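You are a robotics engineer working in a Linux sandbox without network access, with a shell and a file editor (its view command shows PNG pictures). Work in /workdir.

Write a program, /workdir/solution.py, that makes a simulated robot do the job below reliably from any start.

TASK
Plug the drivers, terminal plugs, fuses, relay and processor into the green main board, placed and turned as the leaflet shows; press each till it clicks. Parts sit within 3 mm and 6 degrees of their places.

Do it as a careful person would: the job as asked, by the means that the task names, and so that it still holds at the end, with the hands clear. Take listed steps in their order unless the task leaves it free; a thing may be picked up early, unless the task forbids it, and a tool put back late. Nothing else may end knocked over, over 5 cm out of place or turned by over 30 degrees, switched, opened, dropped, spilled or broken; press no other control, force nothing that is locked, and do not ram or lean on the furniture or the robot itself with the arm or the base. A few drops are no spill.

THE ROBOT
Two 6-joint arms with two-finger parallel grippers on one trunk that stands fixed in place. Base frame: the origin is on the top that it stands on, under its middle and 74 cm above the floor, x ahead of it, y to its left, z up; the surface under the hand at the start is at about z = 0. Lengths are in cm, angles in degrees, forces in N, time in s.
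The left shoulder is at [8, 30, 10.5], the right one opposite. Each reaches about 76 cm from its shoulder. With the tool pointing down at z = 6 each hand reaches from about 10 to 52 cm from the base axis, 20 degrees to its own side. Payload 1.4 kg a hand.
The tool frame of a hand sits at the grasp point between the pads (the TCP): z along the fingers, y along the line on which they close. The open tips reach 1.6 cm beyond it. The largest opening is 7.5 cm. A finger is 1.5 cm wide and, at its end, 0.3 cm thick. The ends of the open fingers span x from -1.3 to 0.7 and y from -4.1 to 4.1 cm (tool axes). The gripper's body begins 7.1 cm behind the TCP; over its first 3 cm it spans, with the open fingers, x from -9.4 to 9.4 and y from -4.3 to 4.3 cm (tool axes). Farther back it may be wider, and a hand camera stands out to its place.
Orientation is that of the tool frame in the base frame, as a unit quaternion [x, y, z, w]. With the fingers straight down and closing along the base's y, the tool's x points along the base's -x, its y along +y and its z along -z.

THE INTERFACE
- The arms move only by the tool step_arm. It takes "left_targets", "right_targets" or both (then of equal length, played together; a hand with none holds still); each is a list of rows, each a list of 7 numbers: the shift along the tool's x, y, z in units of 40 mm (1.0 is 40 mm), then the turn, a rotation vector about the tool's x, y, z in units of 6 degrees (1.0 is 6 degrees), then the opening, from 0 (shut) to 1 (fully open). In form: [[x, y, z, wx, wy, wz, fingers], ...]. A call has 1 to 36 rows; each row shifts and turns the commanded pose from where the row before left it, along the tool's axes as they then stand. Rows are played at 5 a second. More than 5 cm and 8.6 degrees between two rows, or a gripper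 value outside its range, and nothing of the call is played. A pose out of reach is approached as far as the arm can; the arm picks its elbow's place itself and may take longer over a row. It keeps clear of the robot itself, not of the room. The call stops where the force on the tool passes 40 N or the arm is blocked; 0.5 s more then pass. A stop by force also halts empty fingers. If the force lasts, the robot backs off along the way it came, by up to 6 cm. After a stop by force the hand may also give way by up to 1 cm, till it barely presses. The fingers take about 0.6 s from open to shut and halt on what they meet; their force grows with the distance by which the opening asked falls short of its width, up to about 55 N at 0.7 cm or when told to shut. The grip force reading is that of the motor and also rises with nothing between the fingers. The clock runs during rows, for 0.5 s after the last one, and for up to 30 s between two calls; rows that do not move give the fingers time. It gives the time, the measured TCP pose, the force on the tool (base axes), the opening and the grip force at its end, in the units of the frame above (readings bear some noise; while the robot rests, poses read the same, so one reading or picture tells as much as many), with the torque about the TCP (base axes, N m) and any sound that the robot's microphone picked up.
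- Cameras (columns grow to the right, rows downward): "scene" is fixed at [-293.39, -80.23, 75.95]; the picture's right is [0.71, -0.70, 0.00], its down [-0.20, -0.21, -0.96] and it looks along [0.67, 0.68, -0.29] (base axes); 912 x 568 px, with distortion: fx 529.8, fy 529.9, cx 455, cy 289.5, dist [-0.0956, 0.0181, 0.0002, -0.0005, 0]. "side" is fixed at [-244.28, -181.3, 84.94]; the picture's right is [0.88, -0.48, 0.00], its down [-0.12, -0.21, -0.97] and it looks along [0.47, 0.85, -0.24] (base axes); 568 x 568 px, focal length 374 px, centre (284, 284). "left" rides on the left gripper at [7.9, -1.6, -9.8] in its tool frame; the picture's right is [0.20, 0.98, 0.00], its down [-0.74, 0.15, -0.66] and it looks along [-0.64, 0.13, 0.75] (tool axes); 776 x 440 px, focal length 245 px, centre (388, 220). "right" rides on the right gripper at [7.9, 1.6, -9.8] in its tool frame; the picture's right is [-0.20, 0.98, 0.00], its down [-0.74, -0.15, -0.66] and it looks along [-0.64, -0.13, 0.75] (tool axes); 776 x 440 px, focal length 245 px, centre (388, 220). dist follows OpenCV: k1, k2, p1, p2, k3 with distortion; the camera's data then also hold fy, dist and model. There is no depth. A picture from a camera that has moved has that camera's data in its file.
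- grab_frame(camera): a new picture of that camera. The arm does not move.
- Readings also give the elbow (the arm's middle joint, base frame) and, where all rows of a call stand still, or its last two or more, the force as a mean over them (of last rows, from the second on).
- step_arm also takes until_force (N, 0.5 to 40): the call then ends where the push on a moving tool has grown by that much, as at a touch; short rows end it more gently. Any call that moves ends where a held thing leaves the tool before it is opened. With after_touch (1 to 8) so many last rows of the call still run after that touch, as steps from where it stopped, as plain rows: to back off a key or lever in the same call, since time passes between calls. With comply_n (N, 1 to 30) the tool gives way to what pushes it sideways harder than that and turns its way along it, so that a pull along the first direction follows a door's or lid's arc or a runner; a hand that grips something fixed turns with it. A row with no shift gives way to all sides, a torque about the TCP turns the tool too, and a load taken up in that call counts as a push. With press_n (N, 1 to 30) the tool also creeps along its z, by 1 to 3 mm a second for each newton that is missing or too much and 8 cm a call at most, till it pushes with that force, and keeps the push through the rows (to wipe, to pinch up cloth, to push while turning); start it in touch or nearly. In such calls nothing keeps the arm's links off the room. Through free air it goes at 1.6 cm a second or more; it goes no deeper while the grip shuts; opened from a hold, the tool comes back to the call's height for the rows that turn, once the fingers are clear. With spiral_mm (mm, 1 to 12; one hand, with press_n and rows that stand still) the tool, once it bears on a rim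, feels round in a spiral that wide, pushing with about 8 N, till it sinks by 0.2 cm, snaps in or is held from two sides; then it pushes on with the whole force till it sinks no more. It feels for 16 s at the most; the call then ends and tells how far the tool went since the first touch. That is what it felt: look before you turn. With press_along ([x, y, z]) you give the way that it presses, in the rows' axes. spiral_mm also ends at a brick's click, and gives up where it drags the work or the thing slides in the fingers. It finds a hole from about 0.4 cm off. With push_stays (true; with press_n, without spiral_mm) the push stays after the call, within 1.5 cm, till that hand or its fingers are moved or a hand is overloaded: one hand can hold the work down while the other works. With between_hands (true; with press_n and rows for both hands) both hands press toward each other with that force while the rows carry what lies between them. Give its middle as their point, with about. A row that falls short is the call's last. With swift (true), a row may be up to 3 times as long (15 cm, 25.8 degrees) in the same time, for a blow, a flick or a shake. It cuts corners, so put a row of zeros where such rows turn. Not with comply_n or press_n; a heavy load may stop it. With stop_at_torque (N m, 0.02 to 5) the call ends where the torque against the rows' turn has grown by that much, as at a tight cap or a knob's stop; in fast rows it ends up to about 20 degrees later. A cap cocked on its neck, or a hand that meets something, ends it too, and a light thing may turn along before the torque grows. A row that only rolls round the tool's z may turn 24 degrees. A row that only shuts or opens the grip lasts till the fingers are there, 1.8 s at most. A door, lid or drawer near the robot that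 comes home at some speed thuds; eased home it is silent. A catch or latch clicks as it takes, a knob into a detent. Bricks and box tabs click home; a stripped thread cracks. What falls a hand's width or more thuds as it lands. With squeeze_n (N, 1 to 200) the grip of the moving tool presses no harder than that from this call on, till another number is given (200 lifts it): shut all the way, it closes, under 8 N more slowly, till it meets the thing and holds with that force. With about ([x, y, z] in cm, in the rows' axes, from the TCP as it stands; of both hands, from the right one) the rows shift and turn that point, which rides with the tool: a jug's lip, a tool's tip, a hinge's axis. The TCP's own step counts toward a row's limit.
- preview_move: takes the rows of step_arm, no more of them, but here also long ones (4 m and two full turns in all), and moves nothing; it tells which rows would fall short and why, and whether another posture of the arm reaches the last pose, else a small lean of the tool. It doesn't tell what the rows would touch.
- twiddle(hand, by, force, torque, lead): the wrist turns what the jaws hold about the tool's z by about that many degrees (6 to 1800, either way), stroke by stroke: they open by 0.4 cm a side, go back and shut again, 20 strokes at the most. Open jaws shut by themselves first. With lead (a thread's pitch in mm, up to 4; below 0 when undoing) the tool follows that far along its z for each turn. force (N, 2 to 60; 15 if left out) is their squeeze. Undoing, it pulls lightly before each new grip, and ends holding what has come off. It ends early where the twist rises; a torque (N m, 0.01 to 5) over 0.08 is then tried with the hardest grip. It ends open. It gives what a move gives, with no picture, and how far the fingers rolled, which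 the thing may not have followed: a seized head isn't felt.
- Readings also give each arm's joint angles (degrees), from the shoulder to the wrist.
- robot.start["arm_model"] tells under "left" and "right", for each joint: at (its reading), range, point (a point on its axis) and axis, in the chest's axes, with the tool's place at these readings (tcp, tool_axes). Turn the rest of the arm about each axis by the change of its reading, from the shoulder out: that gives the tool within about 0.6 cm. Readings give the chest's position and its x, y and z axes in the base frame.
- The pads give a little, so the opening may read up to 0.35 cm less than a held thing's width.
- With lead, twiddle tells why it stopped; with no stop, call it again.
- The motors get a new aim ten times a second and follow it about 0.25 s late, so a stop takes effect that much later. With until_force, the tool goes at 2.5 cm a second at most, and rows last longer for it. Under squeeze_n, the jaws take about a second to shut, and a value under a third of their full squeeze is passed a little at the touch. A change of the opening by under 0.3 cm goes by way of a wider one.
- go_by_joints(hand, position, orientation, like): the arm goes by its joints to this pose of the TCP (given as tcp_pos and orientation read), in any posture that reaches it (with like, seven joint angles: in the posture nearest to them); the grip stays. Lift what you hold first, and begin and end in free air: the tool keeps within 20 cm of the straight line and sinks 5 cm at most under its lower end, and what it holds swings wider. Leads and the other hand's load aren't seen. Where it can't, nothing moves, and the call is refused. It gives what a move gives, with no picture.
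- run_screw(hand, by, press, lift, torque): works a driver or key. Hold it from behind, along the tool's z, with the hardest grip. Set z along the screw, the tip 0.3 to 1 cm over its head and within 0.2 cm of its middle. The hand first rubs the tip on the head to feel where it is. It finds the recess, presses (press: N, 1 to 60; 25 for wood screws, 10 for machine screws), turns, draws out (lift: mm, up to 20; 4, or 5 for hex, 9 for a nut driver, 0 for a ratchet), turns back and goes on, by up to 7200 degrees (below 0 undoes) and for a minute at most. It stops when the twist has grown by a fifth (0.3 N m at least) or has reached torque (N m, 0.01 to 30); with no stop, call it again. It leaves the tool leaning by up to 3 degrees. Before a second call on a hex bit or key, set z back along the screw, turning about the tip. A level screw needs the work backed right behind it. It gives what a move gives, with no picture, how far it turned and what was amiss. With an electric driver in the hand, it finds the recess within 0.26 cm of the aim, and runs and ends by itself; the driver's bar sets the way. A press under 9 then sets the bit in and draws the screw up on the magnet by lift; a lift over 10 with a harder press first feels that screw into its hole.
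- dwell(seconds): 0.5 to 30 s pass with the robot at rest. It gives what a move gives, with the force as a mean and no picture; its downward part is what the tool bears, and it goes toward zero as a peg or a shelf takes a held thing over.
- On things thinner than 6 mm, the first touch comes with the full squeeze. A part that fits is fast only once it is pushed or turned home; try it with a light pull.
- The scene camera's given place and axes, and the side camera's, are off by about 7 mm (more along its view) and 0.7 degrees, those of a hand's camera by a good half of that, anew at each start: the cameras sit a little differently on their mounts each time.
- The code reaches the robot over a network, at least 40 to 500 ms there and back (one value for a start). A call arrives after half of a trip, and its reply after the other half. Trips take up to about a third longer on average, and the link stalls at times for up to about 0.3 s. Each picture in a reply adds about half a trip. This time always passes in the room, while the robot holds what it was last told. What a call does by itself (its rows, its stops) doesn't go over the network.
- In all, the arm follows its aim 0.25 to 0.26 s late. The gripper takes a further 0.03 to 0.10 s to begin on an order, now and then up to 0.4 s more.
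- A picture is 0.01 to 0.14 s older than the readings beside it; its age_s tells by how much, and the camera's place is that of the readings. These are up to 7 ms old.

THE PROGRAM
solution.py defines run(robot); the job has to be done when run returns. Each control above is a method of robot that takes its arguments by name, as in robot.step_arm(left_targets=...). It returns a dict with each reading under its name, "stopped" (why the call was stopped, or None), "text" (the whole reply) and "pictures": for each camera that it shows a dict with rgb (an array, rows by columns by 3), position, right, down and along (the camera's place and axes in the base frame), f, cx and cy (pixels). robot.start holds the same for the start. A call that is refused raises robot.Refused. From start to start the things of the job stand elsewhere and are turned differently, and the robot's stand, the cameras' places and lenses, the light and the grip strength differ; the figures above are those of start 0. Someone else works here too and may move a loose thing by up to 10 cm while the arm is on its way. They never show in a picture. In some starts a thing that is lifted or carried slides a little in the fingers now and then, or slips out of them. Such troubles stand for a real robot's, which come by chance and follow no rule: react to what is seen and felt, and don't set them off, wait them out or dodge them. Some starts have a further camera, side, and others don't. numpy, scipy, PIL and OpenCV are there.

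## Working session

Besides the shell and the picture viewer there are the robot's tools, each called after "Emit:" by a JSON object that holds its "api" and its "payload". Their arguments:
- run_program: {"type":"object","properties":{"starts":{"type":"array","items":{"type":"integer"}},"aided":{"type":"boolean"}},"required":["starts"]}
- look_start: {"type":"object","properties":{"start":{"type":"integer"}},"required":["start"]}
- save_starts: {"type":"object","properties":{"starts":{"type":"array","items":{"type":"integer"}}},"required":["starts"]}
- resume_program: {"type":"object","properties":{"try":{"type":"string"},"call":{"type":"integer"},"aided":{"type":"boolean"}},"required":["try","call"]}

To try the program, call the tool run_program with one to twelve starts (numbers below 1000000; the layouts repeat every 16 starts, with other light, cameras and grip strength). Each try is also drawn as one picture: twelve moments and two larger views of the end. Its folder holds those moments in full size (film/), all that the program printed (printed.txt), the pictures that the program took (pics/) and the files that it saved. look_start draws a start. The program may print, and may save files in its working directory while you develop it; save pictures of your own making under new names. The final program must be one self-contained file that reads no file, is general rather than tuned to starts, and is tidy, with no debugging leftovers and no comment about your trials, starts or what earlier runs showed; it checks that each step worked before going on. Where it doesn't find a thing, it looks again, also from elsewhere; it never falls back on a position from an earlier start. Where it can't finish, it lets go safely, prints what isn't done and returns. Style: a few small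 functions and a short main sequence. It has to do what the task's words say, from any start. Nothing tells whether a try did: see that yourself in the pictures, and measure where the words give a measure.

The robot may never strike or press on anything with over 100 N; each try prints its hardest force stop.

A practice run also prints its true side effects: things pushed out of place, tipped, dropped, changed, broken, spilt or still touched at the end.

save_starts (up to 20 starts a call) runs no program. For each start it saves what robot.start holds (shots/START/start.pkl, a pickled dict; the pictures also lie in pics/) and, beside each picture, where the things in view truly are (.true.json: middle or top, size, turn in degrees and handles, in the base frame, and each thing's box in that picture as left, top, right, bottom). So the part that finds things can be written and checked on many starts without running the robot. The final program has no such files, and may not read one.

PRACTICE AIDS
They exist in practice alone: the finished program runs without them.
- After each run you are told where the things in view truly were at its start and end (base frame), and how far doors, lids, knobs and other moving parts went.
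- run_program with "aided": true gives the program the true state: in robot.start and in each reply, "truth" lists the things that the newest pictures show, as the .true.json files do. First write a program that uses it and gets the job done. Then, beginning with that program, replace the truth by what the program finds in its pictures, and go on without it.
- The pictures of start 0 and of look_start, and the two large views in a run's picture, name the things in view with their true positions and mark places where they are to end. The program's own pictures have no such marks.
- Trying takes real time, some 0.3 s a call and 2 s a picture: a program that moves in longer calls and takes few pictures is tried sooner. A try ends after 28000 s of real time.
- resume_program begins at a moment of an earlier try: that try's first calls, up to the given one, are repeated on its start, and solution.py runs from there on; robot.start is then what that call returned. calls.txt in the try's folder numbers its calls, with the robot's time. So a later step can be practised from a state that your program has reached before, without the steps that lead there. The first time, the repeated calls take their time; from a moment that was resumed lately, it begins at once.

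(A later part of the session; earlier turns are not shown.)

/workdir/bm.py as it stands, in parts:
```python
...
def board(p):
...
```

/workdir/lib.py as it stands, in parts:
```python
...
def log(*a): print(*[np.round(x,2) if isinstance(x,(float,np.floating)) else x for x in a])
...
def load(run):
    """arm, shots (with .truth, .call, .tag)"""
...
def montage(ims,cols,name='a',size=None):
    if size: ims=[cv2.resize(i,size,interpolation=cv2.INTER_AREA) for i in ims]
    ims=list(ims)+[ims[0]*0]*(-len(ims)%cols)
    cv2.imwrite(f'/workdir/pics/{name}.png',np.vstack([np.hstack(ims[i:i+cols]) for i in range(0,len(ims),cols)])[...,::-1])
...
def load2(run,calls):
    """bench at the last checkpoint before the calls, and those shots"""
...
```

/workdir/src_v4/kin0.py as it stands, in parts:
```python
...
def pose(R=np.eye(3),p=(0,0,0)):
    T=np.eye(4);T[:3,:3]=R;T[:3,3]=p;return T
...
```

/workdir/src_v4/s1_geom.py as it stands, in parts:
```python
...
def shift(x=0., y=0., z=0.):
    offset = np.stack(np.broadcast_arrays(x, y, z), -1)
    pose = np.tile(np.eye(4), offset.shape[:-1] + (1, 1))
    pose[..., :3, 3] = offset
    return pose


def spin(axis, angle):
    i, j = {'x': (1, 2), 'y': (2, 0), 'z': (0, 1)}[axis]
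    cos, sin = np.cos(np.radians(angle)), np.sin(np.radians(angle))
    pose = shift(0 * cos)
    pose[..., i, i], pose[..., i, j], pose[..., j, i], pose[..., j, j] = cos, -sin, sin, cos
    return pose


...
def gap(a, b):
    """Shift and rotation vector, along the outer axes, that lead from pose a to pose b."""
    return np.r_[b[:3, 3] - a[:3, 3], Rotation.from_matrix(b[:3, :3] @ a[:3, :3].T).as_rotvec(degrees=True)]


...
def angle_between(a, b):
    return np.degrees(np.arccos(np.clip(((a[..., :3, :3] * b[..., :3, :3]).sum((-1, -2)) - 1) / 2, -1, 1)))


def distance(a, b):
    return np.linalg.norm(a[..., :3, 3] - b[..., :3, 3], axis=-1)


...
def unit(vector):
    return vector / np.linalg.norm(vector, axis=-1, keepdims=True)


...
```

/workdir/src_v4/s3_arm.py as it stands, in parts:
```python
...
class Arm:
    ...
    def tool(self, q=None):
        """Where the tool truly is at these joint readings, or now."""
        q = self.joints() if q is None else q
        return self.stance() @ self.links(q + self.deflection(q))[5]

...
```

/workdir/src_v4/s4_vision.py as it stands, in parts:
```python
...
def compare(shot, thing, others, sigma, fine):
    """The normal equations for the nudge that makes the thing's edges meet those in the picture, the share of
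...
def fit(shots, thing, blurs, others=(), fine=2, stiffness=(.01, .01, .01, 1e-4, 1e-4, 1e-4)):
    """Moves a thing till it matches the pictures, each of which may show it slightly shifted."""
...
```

View /workdir/pics/a.png

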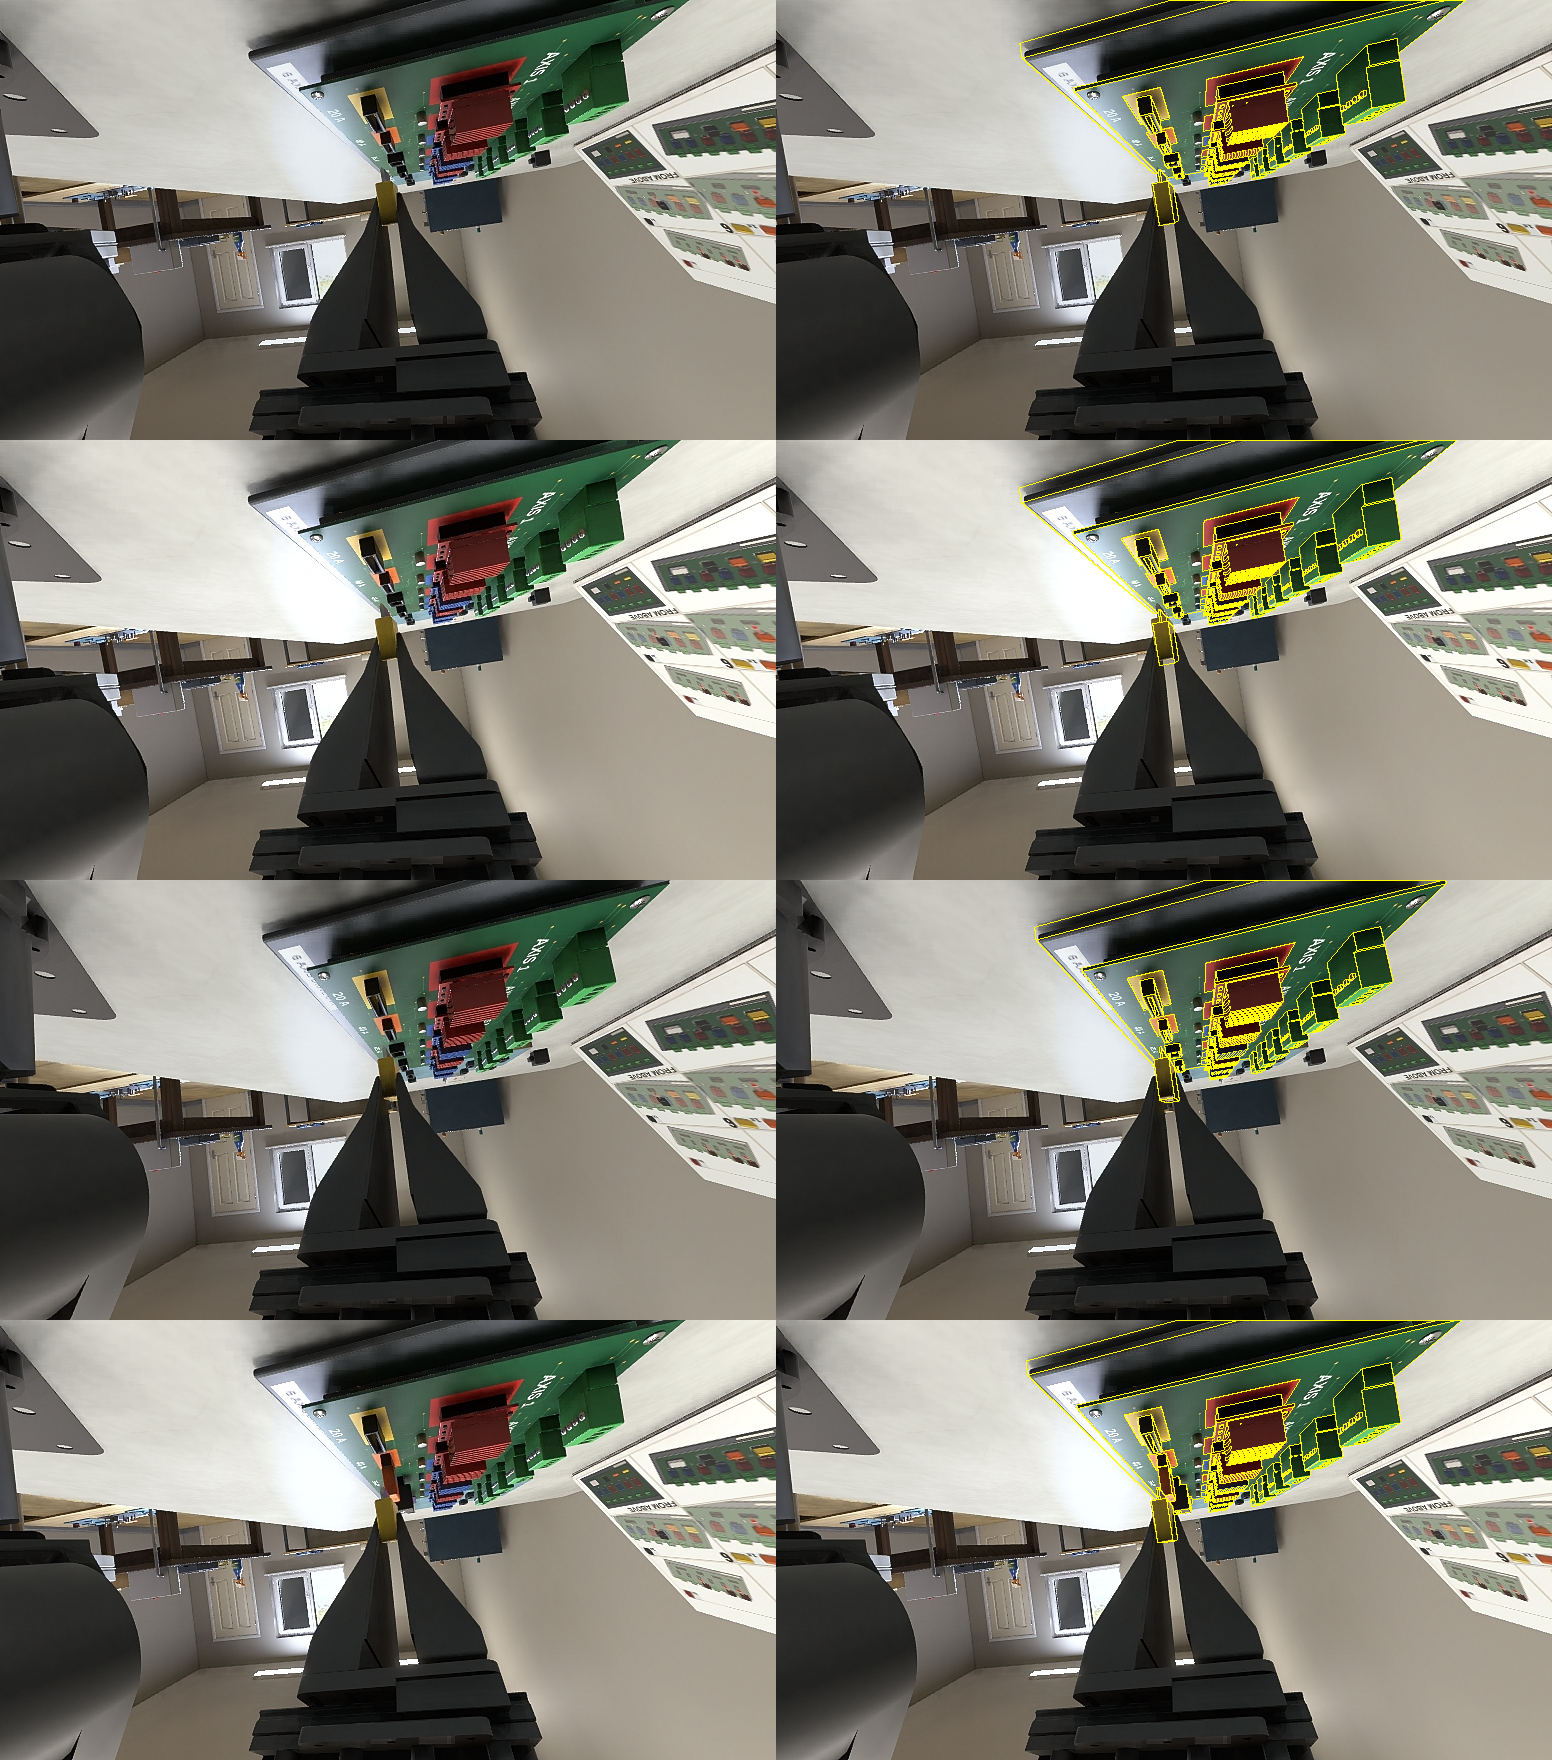

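```bash
cd /workdir && cat lg.py; ls runs/037_start20 | head; cat src/s4_vision.py
```

```text
#!/usr/bin/env python3
"""lg.py RUN [from [to]] [+regex | -regex]: compact log"""
import sys,re
a=sys.argv[2:];N=[int(x) for x in a if x.isdigit()]+[0,10**9][sum(x.isdigit() for x in a):];inc=[x[1:] for x in a if x[0]=='+'];exc=[x[1:] for x in a if x[0]=='-']
last=None
L=open(f'/workdir/runs/{sys.argv[1].replace("_","_start") if "start" not in sys.argv[1] else sys.argv[1]}/log.txt').read().splitlines()
for i,l in enumerate(L):
    m=re.match(r'\[(\d+)\] (.*)',l)
    if not m: 
        if N[0]<=n<=N[1] and 'Error' in l: print(l)
        continue
    n,t=int(m[1]),m[2].replace('checkpoint','CP')
    if not N[0]<=n<=N[1] or (inc and not any(re.search(x,t) for x in inc)) or any(re.search(x,t) for x in exc): continue
    t=re.sub(r'np.float\d+\(([^)]*)\)',r'\1',t);t=re.sub(r'(\.\d\d)\d+',r'\1',t);t=re.sub(r'(\d\d)\.\d*',r'\1',t);t=re.sub(r'\b0\.(\d)',r'.\1',t);t=re.sub(r'\.(?=[ \]])','',t);t=re.sub(r' +',' ',t).replace('[ ','[').replace(' ]',']').replace('-0 ','0 ').replace('checkpoint','CP')
    print(('' if n==last else f'{n} ')+t[:170]);last=n
calls.txt
film
film.png
log.txt
pics
printed.txt
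rec.pkl
solution.py
states.pkl


# ---------------------------------------------------------------- pictures

FOCAL, CENTRE, FRAME = 244.6, np.array([387.5, 219.5]), (0, 0, 776, 440)


def camera_pose(picture):
    pose = shift(*picture['position'])
    pose[:3, :3] = Rotation.from_matrix(np.transpose([picture[axis] for axis in ('right', 'down', 'along')])).as_matrix()
    return pose


def project(points):
    return points[..., :2] / np.maximum(points[..., 2:], .3) * FOCAL + CENTRE


def sample(image, pixels):
    """The image's values at these places, and zero outside it."""
    u, v = np.moveaxis(np.rint(pixels).astype(int), -1, 0)
    inside = (u >= 0) & (v >= 0) & (u < image.shape[1]) & (v < image.shape[0])
    return (image[v * inside, u * inside].T * inside.T).T


def blur(image, sigma):
    return cv2.GaussianBlur(image, (0, 0), sigma)


def grow(image, radius):
    return cv2.dilate(image, cv2.getStructuringElement(cv2.MORPH_ELLIPSE, (2 * radius + 1, 2 * radius + 1)))


def open_view(mount, width, margin):
    """One where the hand's camera looks past the hand, else zero."""
    hidden = np.zeros(FRAME[:1:-1], np.uint8)
    pieces = [finger[i:i + 2].reshape(-1, 3) for finger in finger_points(width) for i in range(len(FINGER) - 1)]
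    for piece in (*pieces, list(product((-9.6, 1.1), (-4.7, 4.7), (-7, -12)))):
        cv2.fillConvexPoly(hidden, cv2.convexHull(np.int32(project(carry(inverse(mount), piece)).round())), 1)
    return 1 - grow(hidden, margin)


@cache
def palette(white):
    """For each paint and each colour code, how well the colour suits the paint, from zero to one."""
    colours = np.float32(np.stack(combinations(*[np.arange(1.5, 256, 4)] * 3), -1) / white)
    hue, saturation, brightness = cv2.cvtColor(colours[None], cv2.COLOR_RGB2HSV)[0].T

    def within(values, low, high, soft):
        return np.clip(1 + np.minimum(values - low, high - values) / soft, 0, 1)

    return np.array([within((hue + 35) % 360 - 35, h0, h1, 9) * within(saturation, s0, s1, .13)
                     * within(brightness, v0, v1, .05 + .25 * brightness) for h0, h1, s0, s1, v0, v1 in PAINTS.values()])


class Shot:
    """A picture of a hand's camera."""

    def __init__(self, arm, picture, white=None):
        self.arm, self.rgb, self.width = arm, picture['rgb'], arm.width()
        self.joints = arm.solve(camera_pose(picture) @ inverse(arm.given_mount))
        self.place()
        self.white = white or table_grey([self])

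    def place(self):
        """Works out the camera's pose by the arm's present calibration."""
        self.camera = self.arm.tool(self.joints) @ self.arm.mount()
        self.open = open_view(self.arm.mount(), self.width, 14 if self.arm.errors is USUAL_ERRORS else 4)
        limbs = [Thing(*limb) for limb in zip(('shoulder', 'upper arm'), self.arm.links(self.joints))]
        self.open[render(limbs, self.camera)[1] >= 0] = 0

    def facing(self, point):
        """The picture as if the camera had been turned toward the point."""
        turn, lens = upended(unit(carry(inverse(self.camera), [point])[0])), np.c_[np.eye(3, 2) * FOCAL, [*CENTRE, 1]]
        shot = copy(self)
        shot.camera = self.camera @ inverse(turn)
        shot.rgb, shot.open = (cv2.warpPerspective(image, lens @ turn[:3, :3] @ inverse(lens), FRAME[2:]) for image in (self.rgb, self.open))
        return shot

    def pixels(self, points):
        return project(carry(inverse(self.camera), points))

    def codes(self, window=FRAME):
        return np.int32(crop(self.rgb, window) >> 2) @ np.int32([4096, 64, 1])

    def likeness(self, paint):
        return palette(self.white)[PAINT[paint]][self.codes()]

    def window(self, thing, margin):
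        pixels = self.pixels(thing.corners).reshape(-1, 2)
        size = np.array(FRAME[2:])
        return (*np.int32(np.clip(pixels.min(0) - margin, 0, size - 8)), *np.int32(np.clip(pixels.max(0) + margin, 8, size)))


def table_grey(shots):
    """The commonest pale colour straight below the camera."""
    spread = np.stack(combinations(np.arange(-20, 20), np.arange(-20, 20), [0]), -1)
    colours = np.float32(np.vstack([sample(shot.rgb * shot.open[..., None], shot.pixels(spread + shot.camera[:3, 3] * [1, 1, 0]))
                                    for shot in shots]))
    pale = colours[(np.ptp(colours, axis=1) < .3 * colours.mean(1)) & (colours.mean(1) > 60)]
    return tuple(np.median(pale, 0)) if len(pale) > 20 else (150., 150., 150.)


def sharpness(camera, view, points):
    """How well a camera shows each of these points on the table; zero where it does not."""
    local = carry(inverse(camera), points)
    return sample(view, project(local)) * (40 * camera[..., 2, 3, None] / (local ** 2).sum(-1)) ** 2


def sharpest(shots, points, count):
    """The shots that show these points best."""
    ranked = sorted(((np.sqrt(sharpness(shot.camera, shot.open, points)).mean(), shot) for shot in shots), key=lambda pair: -pair[0])
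    return [shot for value, shot in ranked[:count] if value > .3 * ranked[0][0]]


def crop(image, window):
    return image[window[1]:window[3], window[0]:window[2]]


# ---------------------------------------------------------------- comparing pictures with the boxes

def render(things, camera, window=FRAME, fine=1):
    """For each pixel, or each of fine x fine parts of it: the depth, and the face (3 x paint + axis, or -1)."""
    u, v = (np.float32((np.arange(window[i] * fine, window[i + 2] * fine) + .5) / fine - .5 - CENTRE[i]) / FOCAL
            for i in (0, 1))
    depth, face = np.full((len(v), len(u)), np.inf, np.float32), np.full((len(v), len(u)), -1, np.int16)
    for thing in things:
        pose = inverse(camera) @ thing.pose
        axes, eye = np.float32(pose[:3, :3, None, None]), inverse(pose)[:3, 3]
        slope = 1 / (axes[0] * u + (axes[1] * v[:, None] + axes[2]) + 1e-12)
        pixels = np.maximum((project(carry(pose, corners(thing.boxes))) - window[:2] + .5) * fine, 0).astype(int)
        for block, (u0, v0), (u1, v1) in zip(thing.boxes, pixels.min(1), pixels.max(1) + 1):
            area = np.s_[..., v0:v1, u0:u1]
            low, high = (np.float32(side - eye)[:, None, None] * slope[area] for side in (block[:3], block[3:6]))
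            entry = np.minimum(low, high)
            near = entry.max(0)
            hit = (near <= np.maximum(low, high).min(0)) & (near < depth[area]) & (near > 0)
            np.copyto(depth[area], near, where=hit)
            np.copyto(face[area], np.where(entry[2] == near, np.int16(2), entry[1] == near) + np.int16(3 * block[6]), where=hit)
    return depth, face


def smooth(image, weight, sigma):
    return blur(image * weight[..., None], sigma) / (blur(weight, sigma)[..., None] + 1e-6)


def imitate(seen, usable, face, fine):
    """Paints the faces in the colours that they have in the picture, before what surrounds them there."""
    def shrink(image):
        return cv2.resize(image, usable.shape[::-1], interpolation=cv2.INTER_AREA)

    cover = shrink(np.float32(face >= 0))
    ground = (1 - cover)[..., None] * smooth(seen, (1 - grow(np.ceil(cover), 2)) * usable, 2.5)
    faces = face[fine // 2::fine, fine // 2::fine]
    inside = (faces >= 0) & (usable > 0)
    colours = np.zeros((3 * len(PAINTS) + 1, 3), np.float32)
    counts = np.bincount(faces[inside], minlength=len(colours))[:, None]
    for _ in range(3):
        rest = (seen - blur(shrink(colours[face]) + ground, .75))[inside]
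        colours += np.stack([np.bincount(faces[inside], channel, len(colours)) for channel in rest.T], 1) / (counts + 1)
    return blur(shrink(colours[face]) + ground, .75)


def accounted(shot, faces, window=FRAME, slack=4):
    """For each pixel, how well these faces and the table account for its colour."""
    paints, codes = np.where(faces < 0, PAINT['table'], faces // 3), shot.codes(window)
    return np.max([palette(shot.white)[paint][codes] * grow(np.uint8(paints == paint), slack) for paint in np.unique(paints)], 0, initial=slack / 16)


def compare(shot, thing, others, sigma, fine):
    """The normal equations for the nudge that makes the thing's edges meet those in the picture, the share of
    the pattern there that the thing explains, and the area of colour that it alone accounts for."""
    window = shot.window(thing, 8)
    seen = crop(shot.rgb, window) / np.float32(shot.white)
    depth, face = render([thing], shot.camera, window, fine)
    depth, paints = -grow(-depth[fine // 2::fine, fine // 2::fine], 3), face[fine // 2::fine, fine // 2::fine] // 3
    behind, backdrop = render(others, shot.camera, window)
    hidden = -grow(-behind, 2) < depth - .7
    usable = np.float32(crop(shot.open, window) * ~(hidden & (depth < 1e3)))
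    weight = usable * (depth < 1e3) * (depth > 6)
    drawn, seen = (smooth(image, weight, sigma) - smooth(image, weight, 3 * sigma + 2)
                   for image in (imitate(seen, usable, face, fine), seen))
    contrast = grow((drawn ** 2).sum(2), 2)
    edges = (weight > 0) & (contrast > .001)
    if edges.sum() < 30:
        return np.zeros((6, 7)), 0., 0.
    ray = np.c_[(np.argwhere(edges)[:, ::-1] + window[:2] - CENTRE) / FOCAL, np.ones(edges.sum())]
    across, down = (cv2.Sobel(drawn, -1, *order, scale=FOCAL / 8)[edges] for order in ((1, 0), (0, 1)))
    slope = np.stack([across, down, -across * ray[:, :1] - down * ray[:, 1:2]], 2) / depth[edges][:, None, None]
    slope = -slope @ shot.camera[:3, :3].T
    lever = carry(shot.camera, ray * depth[edges][:, None]) - thing.pose[:3, 3]
    rest = (seen - drawn)[edges]
    rows = np.concatenate([slope, np.radians(np.cross(lever[:, None], slope)), rest[..., None]], 2)
    misfit = (rest ** 2).sum(1)
    rows = (rows / np.sqrt(1 + misfit / (3 * np.median(misfit) + contrast[edges] / 4))[:, None, None]).reshape(-1, 7)
    gain = (accounted(shot, 3 * paints, window, 1) - accounted(shot, backdrop, window)) * usable
    area = gain[paints >= 0] @ depth[paints >= 0] ** 3 / FOCAL ** 2 / distance(shot.camera, thing.pose)
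    return rows[:, :6].T @ rows, 1 - misfit.sum() / (seen[edges] ** 2).sum(), area


def fit(shots, thing, blurs, others=(), fine=2, stiffness=(.01, .01, .01, 1e-4, 1e-4, 1e-4)):
    """Moves a thing till it matches the pictures, each of which may show it slightly shifted."""
    start, slips = thing.pose, np.zeros((len(shots), 6)) + thing.slips
    tie = np.eye(6) * (15 if len(shots) > 1 else 1e7)
    for sigma in blurs:
        equations, shares, areas = map(np.array, zip(*(
            compare(shot, replace(thing, pose=nudge(thing.pose, slip)), others, sigma, fine) for shot, slip in zip(shots, slips))))
        equations[..., 6:] += equations[..., :6] @ slips[..., None]
        give = np.linalg.solve(equations[..., :6] + tie, equations)
        total = (tie @ give).sum(0)
        step = np.linalg.solve(total[:, :6] + np.diag(stiffness), total[:, 6] + stiffness * gap(thing.pose, start))
        slips = give @ np.r_[-step, 1]
        thing = Thing(thing.kind, nudge(thing.pose, step), shares.mean(), areas.mean() / thing.size.prod() ** (2 / 3), slips, thing.boxes)
    return thing


# ---------------------------------------------------------------- finding the large things

CHART = np.stack(np.meshgrid(np.arange(-20, 100, .5), np.arange(-100, 100, .5), [0.], indexing='ij'), -1)[:, :, 0]


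def locate(shots, marks, step=4, shun=None):
    """The level pose at which the marks (paint, point, weight) best lie on their paints, and how well they do."""
    charts = {}
    for paint in {paint for paint, _, _ in marks}:
        images = [(shot.likeness(paint) - .4) * shot.open for shot in shots]
        for z in {point[2] for name, point, _ in marks if name == paint}:
            pixels = [shot.pixels(CHART + [0, 0, z]) for shot in shots]
            charts[paint, z] = blur(sum(map(sample, images, pixels)) / np.float32(
                .5 + sum(sample(shot.open, at) for shot, at in zip(shots, pixels))), 1)
    best = (-np.inf, None)
    for yaw in range(0, 360, step):
        score = sum(weight * np.roll(charts[paint, point[2]], np.int32(np.rint(-2 * carry(spin('z', yaw), [point])[0, :2])), (0, 1))
                    for paint, point, weight in marks) / sum(abs(weight) for _, _, weight in marks)
        if shun is not None:
            score[np.linalg.norm(CHART - shun[:3, 3], axis=-1) < 15] = -1
        if score.max() > best[0]:
            best = score.max(), shift(*CHART.reshape(-1, 3)[score.argmax()]) @ spin('z', yaw)
    return best[::-1]


BOARD_MARKS = [*((kind.split()[0], (x + dx, y + dy, 1.8), 2) for kind, x, y in SOCKETS if 'driver' in kind
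                 for dx, dy in product((-1, 1), (-1.3, 1.3))),
               *((kind.split()[0], (x, y + dy, 1.8), 2) for kind, x, y in SOCKETS if 'fuse' in kind for dy in (-.6, .6)),
               *(('pcb', (x, y, 1.8), 1) for x in np.linspace(-13.2, 13.2, 7) for y in (-6.7, .4, 4.3, 6.7)),
               *(('pcb', (x, y, 1.8), -1) for x, y in [*product((-11, -4, 4, 11), (-8.5, 8.5)), *product((-15, 15), (-5, 0, 5))])]
BOARD_POINTS = np.array([point for _, point, _ in BOARD_MARKS])
TRAY_MARKS = [*(('teal', (x, y, 1), 1) for x in (-6.7, 0, 6.7) for y in (-11.7, -5.5, 0, 5.5, 11.7)),
              *(('teal', (x, y, 1), -1) for x, y in [*product((-8.3, 8.3), (-11, -4, 4, 11)), *product((-6, 0, 6), (-13.3, 13.3))])]
# Dark pictures, pale pictures and bare paper on the leaflet, by the way up its leaning sheet.
LEAFLET_PRINT = {25.3: 'o  ....   .....  ....  o', 21.3: 'o  ##### . ooo . oooo  o', 17.5: 'o  ..... ...     ....  o',
                 13.0: 'o  ooooo . ooooooooooo o', 9.0: 'o    ..........        o', 5.0: 'o ooooo . #####  ##### o'}
LEAFLET_MARKS = [(paint, (2 * column - 23, .454 * up - 9.5, .891 * up), weight)
                 for up, row in LEAFLET_PRINT.items() for column, sign in enumerate(row)
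                 for paint, weight in {'#': [('slate', 4)], 'o': [('paper', -1), ('slate', -.5)],
                                       '.': [('paper', 1), ('slate', -1)], ' ': []}[sign]]


# ---------------------------------------------------------------- finding the parts

def hints(shots, things, kind):
    """A chart of where the colour of this kind shows in a small patch that nothing known accounts for."""
    paint = dict(plug='green', relay='black', processor='purple').get(kind, kind.split()[0])
    points, sums = CHART + [0, 0, 1.4], np.zeros(CHART.shape)
    for shot in shots:
        usual = accounted(shot, render(things, shot.camera)[1])
        layers = np.dstack([np.maximum(shot.likeness(paint) - usual, 0), 1 - usual, np.ones_like(usual)])
        sums += sample(blur(layers, 2), shot.pixels(points)) * np.sqrt(sharpness(shot.camera, shot.open, points))[..., None]
    own, strange = np.moveaxis(sums[..., :2] / (sums[..., 2:] + .3), 2, 0)
    return (blur(own, 2.5) - blur(own, 7)) * (1 - blur(strange, 8)) * (4 if kind == 'processor' else 1)


@cache
def rests(kind, rock=6.5):
    """The directions of a part that point up when it rests on a level surface and may be rocked by that angle."""
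    hull = ConvexHull(corners(MODELS[kind][np.ptp(corners(MODELS[kind]), axis=1).prod(1) > .1]).reshape(-1, 3))
    ups = unit(np.unique(-hull.equations[:, :3].round(3) + 0, axis=0))
    rocked = spin('z', np.arange(0, 360, 45)[:, None, None]) @ upended(ups)
    heights = -carry(spin('x', np.array([[0], [2 * rock]])) @ rocked, hull.points - body_middle(kind))[..., 2].min(-1)
    return ups[(heights[:, 1] > heights[:, 0]).all(0)]


def sketches(kind, poses, rays):
    """The face (or -1) that each ray meets, for a part in each of many poses before the camera."""
    back = np.float32(inverse(poses))
    eye, slope = back[:, :3, 3].T[..., None], 1 / (np.moveaxis(back[:, :3, :3], 1, 0) @ np.float32(rays.T) + 1e-9)
    depth, faces = np.full(slope.shape[1:], np.inf, np.float32), np.full(slope.shape[1:], -1, np.int8)
    for block in np.float32(MODELS[kind]):
        low, high = (block[:3, None, None] - eye) * slope, (block[3:6, None, None] - eye) * slope
        entry = np.minimum(low, high)
        near = entry.max(0)
        hit = (near <= np.maximum(low, high).min(0)) & (near < depth)
        np.copyto(depth, near, where=hit)
        np.copyto(faces, np.where(entry[2] == near, np.int8(2), entry[1] == near) + np.int8(3 * block[6]), where=hit)
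    return faces


def resemblance(shot, things, kind, point, turns, places):
    """How well a part's colours and edges suit a picture that faces the point, for each turn and place."""
    cell = np.linalg.norm(Thing(kind, None).size) / 26 / np.linalg.norm(point - shot.camera[:3, 3])
    rays = np.stack(np.meshgrid(*[np.arange(-29, 30) * cell] * 2, [1], indexing='ij'), -1)[:, :, 0]
    faces = sketches(kind, inverse(shot.camera) @ shift(*point) @ turns, rays[15:-15, 15:-15].reshape(-1, 3)).reshape(-1, 29, 29)
    colours, codes, usual, visible = (sample(image, project(rays)) for image in (
        np.log(blur(shot.rgb, .8) + 25.), shot.codes(), accounted(shot, render(things, shot.camera)[1]), shot.open))
    layers = [(faces // 3 == paint, palette(shot.white)[paint][codes] - usual) for paint in np.unique(np.int8(MODELS[kind][:, 6]))]
    for step in ((0, 1), (1, 0), (1, 1), (1, -1)):
        contrast = np.minimum(np.abs(colours - np.roll(colours, step, (0, 1))).max(2) / .25, 1)
        layers.append((faces != np.roll(faces, step, (1, 2)), .4 * (contrast - .4)))
    exact = sum(np.float32(sketch.reshape(-1, 841)) @ sliding_window_view(np.float32(image * visible), (29, 29)).reshape(-1, 841).T
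                for sketch, image in layers).reshape(-1, 31, 31)
    u, v = np.int32(np.clip((shot.pixels(places) - CENTRE) / FOCAL / cell + 15.5, 0, 30)).T
    return (exact + 2 * maximum_filter(exact, (1, 3, 3)) + 2 * maximum_filter(exact, (1, 5, 5)))[:, u, v]


def guesses(shots, things, kind, point, count):
    """The few poses near a point, among all turns, in which a part best resembles the pictures."""
    steps = np.arange(60)
    ups = np.vstack([rests(kind), (spin('z', 137.5 * steps) @ spin('y', np.degrees(np.arccos(1 - (steps + .5) / 30))))[:, :3, 2]])
    turns = (spin('z', np.arange(0, 360, 15)[:, None]) @ upended(ups) @ shift(*-Thing(kind, np.eye(4)).middle)).reshape(-1, 4, 4)
    places = point + np.stack(combinations(*[np.arange(-1.8, 1.9, .2)] * 2, np.arange(-1.2, 1.5, .2)), -1)
    score = sum(resemblance(shot, things, kind, point, turns, places) for shot in shots)
    best, where = score.max(1), score.argmax(1)
    for _ in range(count):
        turn = best.argmax()
        yield Thing(kind, shift(*places[where[turn]]) @ turns[turn])
        best[np.min([angle_between(turns, turns[turn] @ spin('z', half)) for half in (0, 180)], 0) < 25] = -np.inf


def likenesses(kind):
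    """The turns of a part about its upright that little but its marks tell apart."""
    return spin('z', np.arange(0, 360, dict(plug=180, processor=180, relay=90).get(kind, 360)))


def tongue_edges(shots, part):
    """How crisply the outline of a part's tongue shows."""
    steps, length = 0, 20
    for shot, slip in zip(shots, part.slips):
        window, shown = shot.window(part, 10), replace(part, pose=nudge(part.pose, slip))
        body, whole = (np.float32(render([replace(shown, boxes=part.boxes[:n])], shot.camera, window)[1] >= 0) for n in (1, 2))
        image = np.log(crop(shot.rgb, window) + np.float32(20))
        outward = np.gradient(blur(whole, 1)) * ((1 - grow(body, 4)) * crop(shot.open, window))
        steps += np.abs((np.gradient(blur(image, .8) - blur(image, 2.5), axis=(0, 1)) * outward[..., None]).sum(0)).max(2).sum()
        length += np.linalg.norm(outward, axis=0).sum()
    return steps / length


def recognise(shots, things, kind, point):
    """The part of this kind that best matches the pictures near a point."""
    shots = [shot.facing(point) for shot in shots]
    parts = sorted((fit(shots, guess, (4, 3, 2, 2, 1.5, 1), things) for guess in guesses(shots, things, kind, point, 7)), key=merit)
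    for count, blurs in ((3, (2, 1.5, 1, 1, .7)), (1, (.7, .7))):
        parts = sorted((fit(shots, replace(part, pose=part.pose @ turn), blurs, things)
                        for part in parts[-count:] for turn in likenesses(kind)), key=merit)
    if 'fuse' not in kind:
        return parts[-1]
    flipped = replace(parts[-1], pose=parts[-1].pose @ shift(*2 * body_middle(kind)) @ spin('x', 180))
    return max(parts[-1], fit(shots, flipped, (1, .7, .7), things), key=lambda part: (
        merit(part) + 20 * tongue_edges(shots, part) - (part.pose[2, 2] < -.5) - 2 * (part.pose[2, 3] < -.4)))
```

```bash
cd /workdir && export OMP_NUM_THREADS=1 && cat > /tmp/a.py <<'E'
from lib import *
rng=np.random.default_rng(0);ims=[]
for f in sorted(glob.glob('runs/03[67]_start*/log.txt')):
    run=f.split('/')[1].replace('start','');L=open(f).read().split('\n')
    for i,l in enumerate(L):
        if 'SETBACK the main board has moved' in l:
            c=next(int(m[1:m.index(']')]) for m in L[i-1::-1] if '] hold ' in m)
            b,(s,)=load2(run,[c]);arm=b.arm
            if not arm.held: continue
            part=replace(arm.held,pose=arm.tool(s.joints)@arm.held.pose)
            g=lambda p:fit([s],replace(b.board,pose=p),(6,5,4,3,2,2,1.5,1,1,.6,.6),[part],fine=1)
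            F=g(b.board.pose);W=[]
            for d in ((4.4,0,0),(-4.4,0,0),(2,3,0),(-3,-2,5)):
                p=b.board.pose@shift(*d[:2])@spin('z',d[2]);w=g(p);W.append('%.2f/%.1f/%.0f'%(w.share,distance(w.pose,p),angle_between(w.pose,p)))
            print(run,c,'%.2f'%F.share,gap(b.board.pose,F.pose).round(1),'camz',s.camera[2,3].round(1),*W)
            if '20' not in run: ims.append(s.rgb)
montage(ims,3,size=(388,220))
E
python3 - < /tmp/a.py
```

```text
036_9 639 0.14 [ 0.1 -0.  -0.8  0.3  3.3 -2.1] camz 6.6 -0.01/0.8/8 0.02/0.6/5 0.02/3.5/3 -0.08/0.3/6
036_9 649 0.14 [ 0.1  0.1 -0.9  0.3  4.  -1.1] camz 6.7 -0.05/0.5/9 0.04/0.6/6 0.00/2.9/2 -0.06/0.5/4
036_9 659 0.15 [ 0.1 -0.6 -0.8 -0.7  3.5 -1.5] camz 6.5 0.01/1.0/6 -0.01/0.9/4 0.00/2.8/2 -0.10/1.0/3
037_20 516 0.29 [-0.2 -0.1  0.1 -0.1  0.  -0.2] camz 7.9 0.07/0.3/1 -0.11/0.2/2 -0.15/0.2/4 -0.75/0.4/1
037_20 521 0.31 [-0.2 -0.1  0.  -0.2  0.4 -0.3] camz 7.9 0.08/0.3/1 -0.16/0.3/2 -0.14/0.3/3 -0.66/0.5/1
037_20 560 0.32 [-0.2 -0.1  0.  -0.   0.3 -0.4] camz 9.3 0.09/0.4/3 -0.04/0.2/2 -0.21/0.4/3 -0.75/0.5/1
037_20 827 0.32 [-0.2 -0.2  0.1  0.4 -0.1 -0.3] camz 8.5 0.15/0.3/3 -0.15/0.3/2 -0.28/0.5/4 -0.66/0.5/2
037_20 831 0.30 [-0.2 -0.   0.  -0.   0.3 -0.1] camz 8.6 0.14/0.5/3 -0.04/0.1/1 -0.20/0.5/4 -0.64/0.5/1
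037_20 976 0.32 [-0.2 -0.1 -0.   0.   0.4 -0.5] camz 9.4 0.09/0.5/3 -0.06/0.2/2 -0.27/0.5/3 -0.72/0.5/1
037_20 1035 0.33 [-0.2 -0.1  0.1  0.1  0.2 -0.1] camz 8.4 0.15/0.4/3 -0.07/0.2/1 -0.24/0.6/5 -0.66/0.5/1
037_20 1039 0.29 [-0.2 -0.1 -0.   0.1  0.2 -0.3] camz 8.6 0.14/0.5/3 -0.06/0.1/1 -0.24/0.5/4 -0.64/0.5/1
037_27 460 0.29 [ 0.2  0.1 -0.2  0.8 -0.7  0.1] camz 20.0 -0.31/0.4/6 0.17/0.3/1 -0.67/0.5/9 -0.49/1.4/15
037_27 574 0.30 [-0.  -0.1  0.  -0.1  0.1 -0.4] camz 7.2 0.23/0.2/1 0.20/0.1/1 0.03/0.3/3 -0.27/0.2/3
037_27 578 0.35 [ 0.   0.1  0.  -0.  -0.1  0. ] camz 9.6 0.30/0.2/0 0.24/0.1/1 -0.05/0.0/4 -0.16/0.3/4
037_27 584 0.30 [-0.1 -0.  -0.  -0.1  0.2 -0.2] camz 7.2 0.24/0.1/1 0.19/0.1/1 0.00/0.3/3 -0.29/0.1/2
037_27 654 0.32 [ 0.   0.   0.   0.1 -0.1  0.3] camz 6.8 -0.21/0.1/2 0.07/0.4/3 0.02/0.8/8 -0.12/0.5/3
037_27 661 0.33 [ 0.  -0.   0.  -0.  -0.   0.3] camz 6.7 -0.20/0.1/2 0.08/0.3/2 -0.04/0.7/7 -0.10/0.5/3
037_27 709 0.24 [ 0.   0.2 -0.  -0.   0.2  0.2] camz 10.1 -0.17/0.3/2 0.11/0.4/2 -0.18/0.4/2 -0.17/0.6/2
037_27 713 0.25 [ 0.1  0.2  0.  -0.   0.2  0.1] camz 10.0 -0.15/0.3/2 0.12/0.4/2 -0.17/0.3/2 -0.14/0.6/2
037_27 717 0.23 [ 0.   0.1  0.  -0.1  0.3  0.1] camz 10.1 -0.10/0.3/2 0.10/0.5/2 -0.18/0.5/3 -0.16/0.5/2
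037_28 445 0.34 [-0.  -0.   0.   0.1 -0.1  0.1] camz 12.7 -0.22/0.3/2 -0.24/0.4/1 -0.46/0.3/4 -0.40/1.0/5
037_28 451 0.35 [-0.1 -0.   0.  -0.  -0.1  0.3] camz 12.7 -0.21/0.3/2 -0.24/0.4/1 -0.44/0.3/4 -0.38/0.9/5
037_28 457 0.35 [-0.1  0.1 -0.  -0.1  0.2  0.3] camz 12.4 -0.23/0.4/1 -0.23/0.4/1 -0.45/0.3/5 -0.39/1.0/5
037_28 463 0.34 [-0.1  0.  -0.  -0.1  0.1  0.2] camz 12.5 -0.24/0.4/2 -0.23/0.4/1 -0.50/0.4/5 -0.39/1.1/5
037_30 451 0.30 [-0.2  0.1 -0.1  0.3  1.1  0. ] camz 20.2 -0.04/0.2/2 0.05/0.6/3 -1.37/0.7/5 -0.43/1.6/13
037_30 583 0.30 [-0.   0.1 -0.   0.1  0.   0.1] camz 7.1 0.28/0.1/0 0.14/0.3/1 -0.13/1.3/5 -0.06/0.1/4
037_30 589 0.33 [-0.  -0.  -0.1  0.1  0.1 -0.1] camz 7.2 0.30/0.0/1 0.14/0.1/1 -0.14/1.3/5 -0.08/0.1/4
037_30 596 0.30 [-0.  -0.   0.   0.1  0.3  0.1] camz 7.1 0.18/0.1/1 0.12/0.2/1 -0.11/1.2/3 -0.08/0.2/4
037_30 677 0.35 [ 0.  -0.1 -0.   0.  -0.1 -0.3] camz 8.1 0.29/0.1/1 0.23/0.1/0 -0.13/0.4/6 -0.01/0.3/1
```

```bash
cd /workdir && export OMP_NUM_THREADS=1 && cat > /tmp/a.py <<'E'
from lib import *
rng=np.random.default_rng(0)
G=[];B=[]
for run,cs in {'037_20':(516,827),'037_27':(460,574,578,654,709,717),'037_28':(445,),'037_30':(451,583,677)}.items():
  for c in cs:
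    b,(s,)=load2(run,[c]);arm=b.arm
    part=replace(arm.held,pose=arm.tool(s.joints)@arm.held.pose)
    g=lambda p:fit([s],replace(b.board,pose=p),(6,5,4,3,2,2,1.5,1,1,.6,.6),[part],fine=1)
    m=lambda F:[compare(s,F,[part],sg,fn)[1] for sg,fn in ((.6,1),(.6,2),(1,1),(1.5,1),(2,1),(3,1))]+[F.cover]
    F=g(b.board.pose);G.append(m(F));W=[]
    for _ in range(5):
        d=rng.uniform(3,10)*unit(rng.normal(size=2));p=b.board.pose@shift(*d)@spin('z',rng.normal(0,6));w=g(p)
        if distance(w.pose,F.pose)>1: W.append(m(w))
    B+=W;print(run,c,np.array(G[-1]),np.max(W,0))
print(np.min(G,0),np.percentile(B,[50,90,100],axis=0))
E
python3 - < /tmp/a.py
```

```text
037_20 516 [0.29 0.3  0.37 0.44 0.49 0.55 0.18] [-0.29 -0.27 -0.32 -0.26 -0.2  -0.09 -0.1 ]
037_20 827 [0.33 0.34 0.39 0.44 0.5  0.56 0.17] [0.01 0.01 0.06 0.13 0.2  0.31 0.1 ]
037_27 460 [0.3  0.3  0.41 0.44 0.45 0.51 0.3 ] [-0.41 -0.41 -0.5  -0.46 -0.38 -0.25 -0.09]
037_27 574 [0.31 0.32 0.4  0.45 0.48 0.5  0.2 ] [-0.03 -0.02  0.    0.04  0.06  0.09  0.04]
037_27 578 [0.36 0.37 0.45 0.5  0.52 0.51 0.34] [-0.12 -0.12 -0.09 -0.03  0.04  0.13 -0.  ]
037_27 654 [0.33 0.31 0.46 0.52 0.55 0.56 0.16] [ 0.01 -0.    0.03  0.09  0.15  0.25  0.02]
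037_27 709 [0.24 0.25 0.41 0.52 0.57 0.6  0.22] [-0.12 -0.12 -0.15 -0.11 -0.07  0.01 -0.11]
037_27 717 [0.23 0.24 0.4  0.51 0.56 0.59 0.21] [-0.08 -0.07 -0.03  0.06  0.14  0.21 -0.02]
037_28 445 [0.35 0.35 0.44 0.49 0.51 0.51 0.52] [-0.34 -0.33 -0.22 -0.09 -0.01  0.08  0.04]
037_30 451 [0.31 0.35 0.42 0.44 0.46 0.53 0.33] [-0.88 -0.87 -1.57 -1.78 -1.56 -1.18 -0.04]
037_30 583 [0.3  0.3  0.4  0.48 0.51 0.53 0.19] [0.05 0.04 0.07 0.08 0.09 0.17 0.03]
037_30 677 [0.35 0.35 0.43 0.48 0.5  0.53 0.21] [-0.06 -0.06 -0.03 -0.02 -0.05 -0.06 -0.02]
[0.23 0.24 0.37 0.44 0.45 0.5  0.16] [[-0.26 -0.25 -0.25 -0.25 -0.19 -0.12 -0.1 ]
 [-0.06 -0.06 -0.03  0.03  0.07  0.15  0.01]
 [ 0.05  0.04  0.07  0.13  0.2   0.31  0.1 ]]
```

View /workdir/pics/a.png

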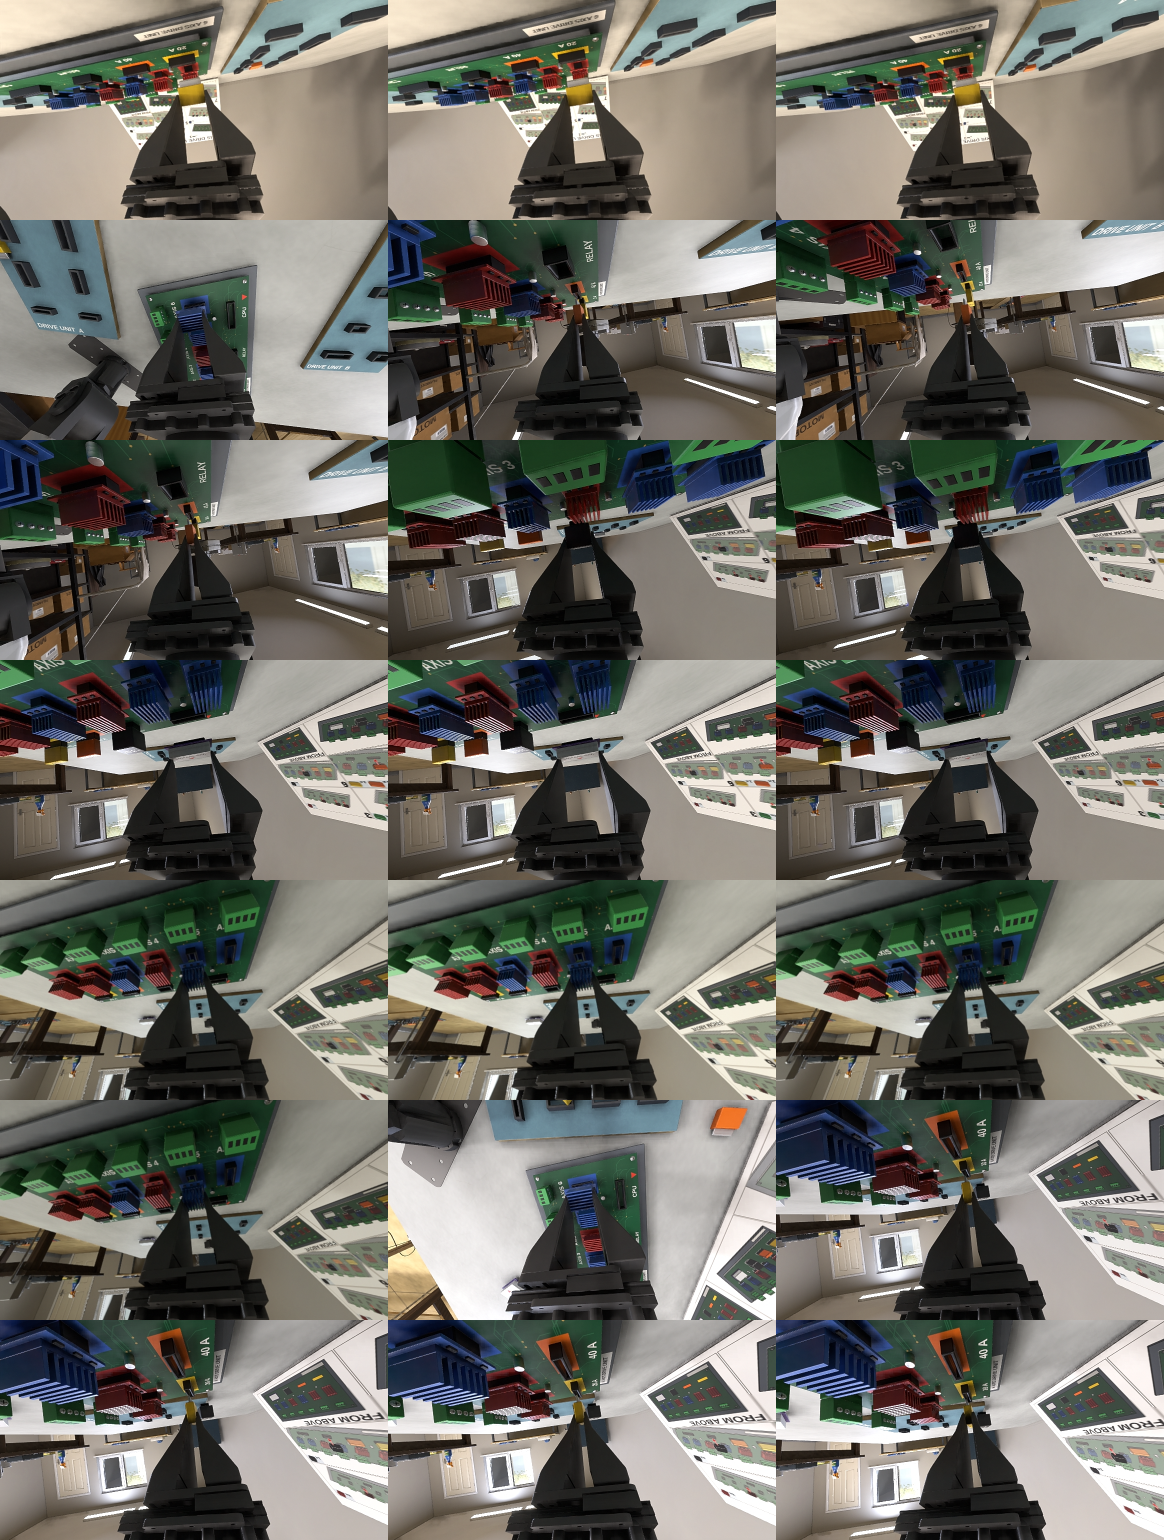

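```bash
cd /workdir && grep -h -o "heard: .*" runs/0{27,36,37}_start*/log.txt | sort | uniq -c; grep -n "heard:.*pop" runs/0{27,36,37}_start*/log.txt | cut -c1-100; ./lg.py 037_26 220 275 '+press|check|SAYS|CP|sight' | cut -c1-150 | tail -14; export OMP_NUM_THREADS=1; cat > /tmp/a.py <<'E'
from lib import *
st,R=pickle.load(open('runs/037_start26/rec.pkl','rb'));last=None
for i,(n,k,r) in enumerate(R):
    for t in r.get('truth') or []:
        m=t.get('middle')
        if m and 'plug' in t['name'] and np.hypot(m[0]-44,m[1]-23.2)<1 and t.get('middle')!=last: print(i+1,t);last=t.get('middle')
E
python3 - < /tmp/a.py | cut -c1-200
```

```text
      3 heard: pop
      1 heard: pop, pop
    366 heard: snap
runs/027_start1/log.txt:370:[411] SAYS heard: pop
runs/027_start14/log.txt:448:[493] SAYS heard: pop, pop
runs/036_start5/log.txt:361:[380] SAYS heard: pop
runs/037_start26/log.txt:346:[376] SAYS heard: pop
220 check [(.89, 1.15)] [.63] [0 0 .02 .12 .11 -.43] d [-.07 -.03 -.01] tilt 0/0 dyaw 0
CP 220 t=539 ('plug', 11, 5.8)
232 CP 232 t=572 ('plug', 11, 5.8)
238 CP 238 t=581 ('plug', 11, 5.8)
250 CP 250 t=606 ('plug', 11, 5.8)
256 CP 256 t=619 ('plug', 11, 5.8)
267 CP 267 t=647 ('plug', 11, 5.8)
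269 sight [.01 -.1 3.51 -.2 -.38 .19] .59 d [-.13 -.05 -.1] tilt 0/0 dyaw 0
271 sight [.13 -.1 1.4 -.23 .11 -.03] .5 d [-.15 -.06 -0] tilt 0/1 dyaw -0
273 press 5 [-1.5, .3, 7.4] [-.04 .07 .45 .29 -.2 -.12]
274 SAYS heard: snap
press 10 [-2.7, 3.5, 9.5] [-.17 -.05 -.05 .34 .25 -.29]
275 press 15 [-.7, -.3, 15] [-.27 .12 -.11 .49 .62 0]
```

```bash
cd /workdir && export OMP_NUM_THREADS=1; ./lg.py 036_5 376 395 '-stock|upset'| cut -c1-170; ./lg.py 027_1 409 414 '-stock|upset'| cut -c1-170; cat > /tmp/a.py <<'E'
from lib import *
st,R=pickle.load(open('runs/037_start26/rec.pkl','rb'));last=None
print([r['truth'][1] for n,k,r in R if r.get('truth')][50])
for i,(n,k,r) in enumerate(R):
    for t in r.get('truth') or []:
        m=[v for k,v in t.items() if 'middle' in k]
        if m and np.hypot(m[0][0]-44,m[0][1]-23.2)<1 and m!=last: print(i+1,m);last=m
E
python3 - < /tmp/a.py | cut -c1-200
```

```text
376 last look [-.08 .01 .03 -.25 -.11 .55] blue driver at [33 24 3.37] r 28 up [-.16 0 .99] yaw 46 sh .51 cv .04 | d [-.03 -.2 .07] tilt 9/8 dyaw 1
378 at grip [.02 0 -.05 .08 .05 .08]
380 SAYS heard: pop
381 hold [.04 .01 .07] moved .07 share .67 width 2.53 tilt 10/8 dyaw 0
CP 381 t=845 ('blue driver', -2.2, .4)
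seat [2.05 .69] True [1 17 105 65 85 46]
383 hold [-.02 .01 .03] moved .01 share .74 width 2.53 tilt 1/1 dyaw 0
sight [-.31 .12 3.31 -.11 -.66 .15] .6 d [.05 -.09 .04] tilt 1/1 dyaw 0
385 hold [-.03 0 .04] moved .01 share .73 width 2.53 tilt 0/2 dyaw -0
sight [.02 .03 1.2 -.02 .06 -.05] .64 d [-.05 -.07 .02] tilt 0/2 dyaw -0
387 press 5 [2.4, -.2, 8.8] [.11 .09 .4 .05 -.18 .22]
388 SAYS heard: snap
press 10 [-2.4, -1.1, 9.1] [.13 .12 .01 .26 -.09 .21]
389 press 15 [1.5, .2, 16] [.12 .1 -.03 .31 -.2 .17]
394 check [(.74, .32)] [-.06 -.02 .08 -.66 .37 .02] d [.04 -.03 -.08] tilt 0/0 dyaw 0
CP 394 t=865 ('blue driver', 6.6, .4)
grip 1.49 .8 [2 9 0 0 .3 0 1.1] tilt 9.0 [23 44 68 74 98 -55]
grip 1.4 .8 [0 12 0 0 .3 0 1.1] tilt 12 [-43 39 77 64 79 93]
409 at grip [-.01 .01 0 -.09 -.08 -.11]
411 SAYS heard: pop
412 hold [.03 .06 .02] moved .07 share .39 width 3.48 tilt 5/4 dyaw 1
hold slid [.38 0 -.2] .72
CP 412 t=1422 ('blue driver', 11, .4)
seat [.53 .53] True [49 3 123 53 102 -90]
414 hold [.01 .01 -.02] moved .01 share .72 width 3.48 tilt 0/2 dyaw 1
sight [.26 .01 3.63 .15 .15 .12] .5 d [-.1 -.03 -.15] tilt 0/2 dyaw 1
{'name': 'motor driver', 'centre': [48.9, 15.3, 1.2], 'size': [2.4, 3.6, 2.4], 'yaw': 156.0, 'tilt': 0, 'foot_top_z': [0.0, 2.5]}
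```

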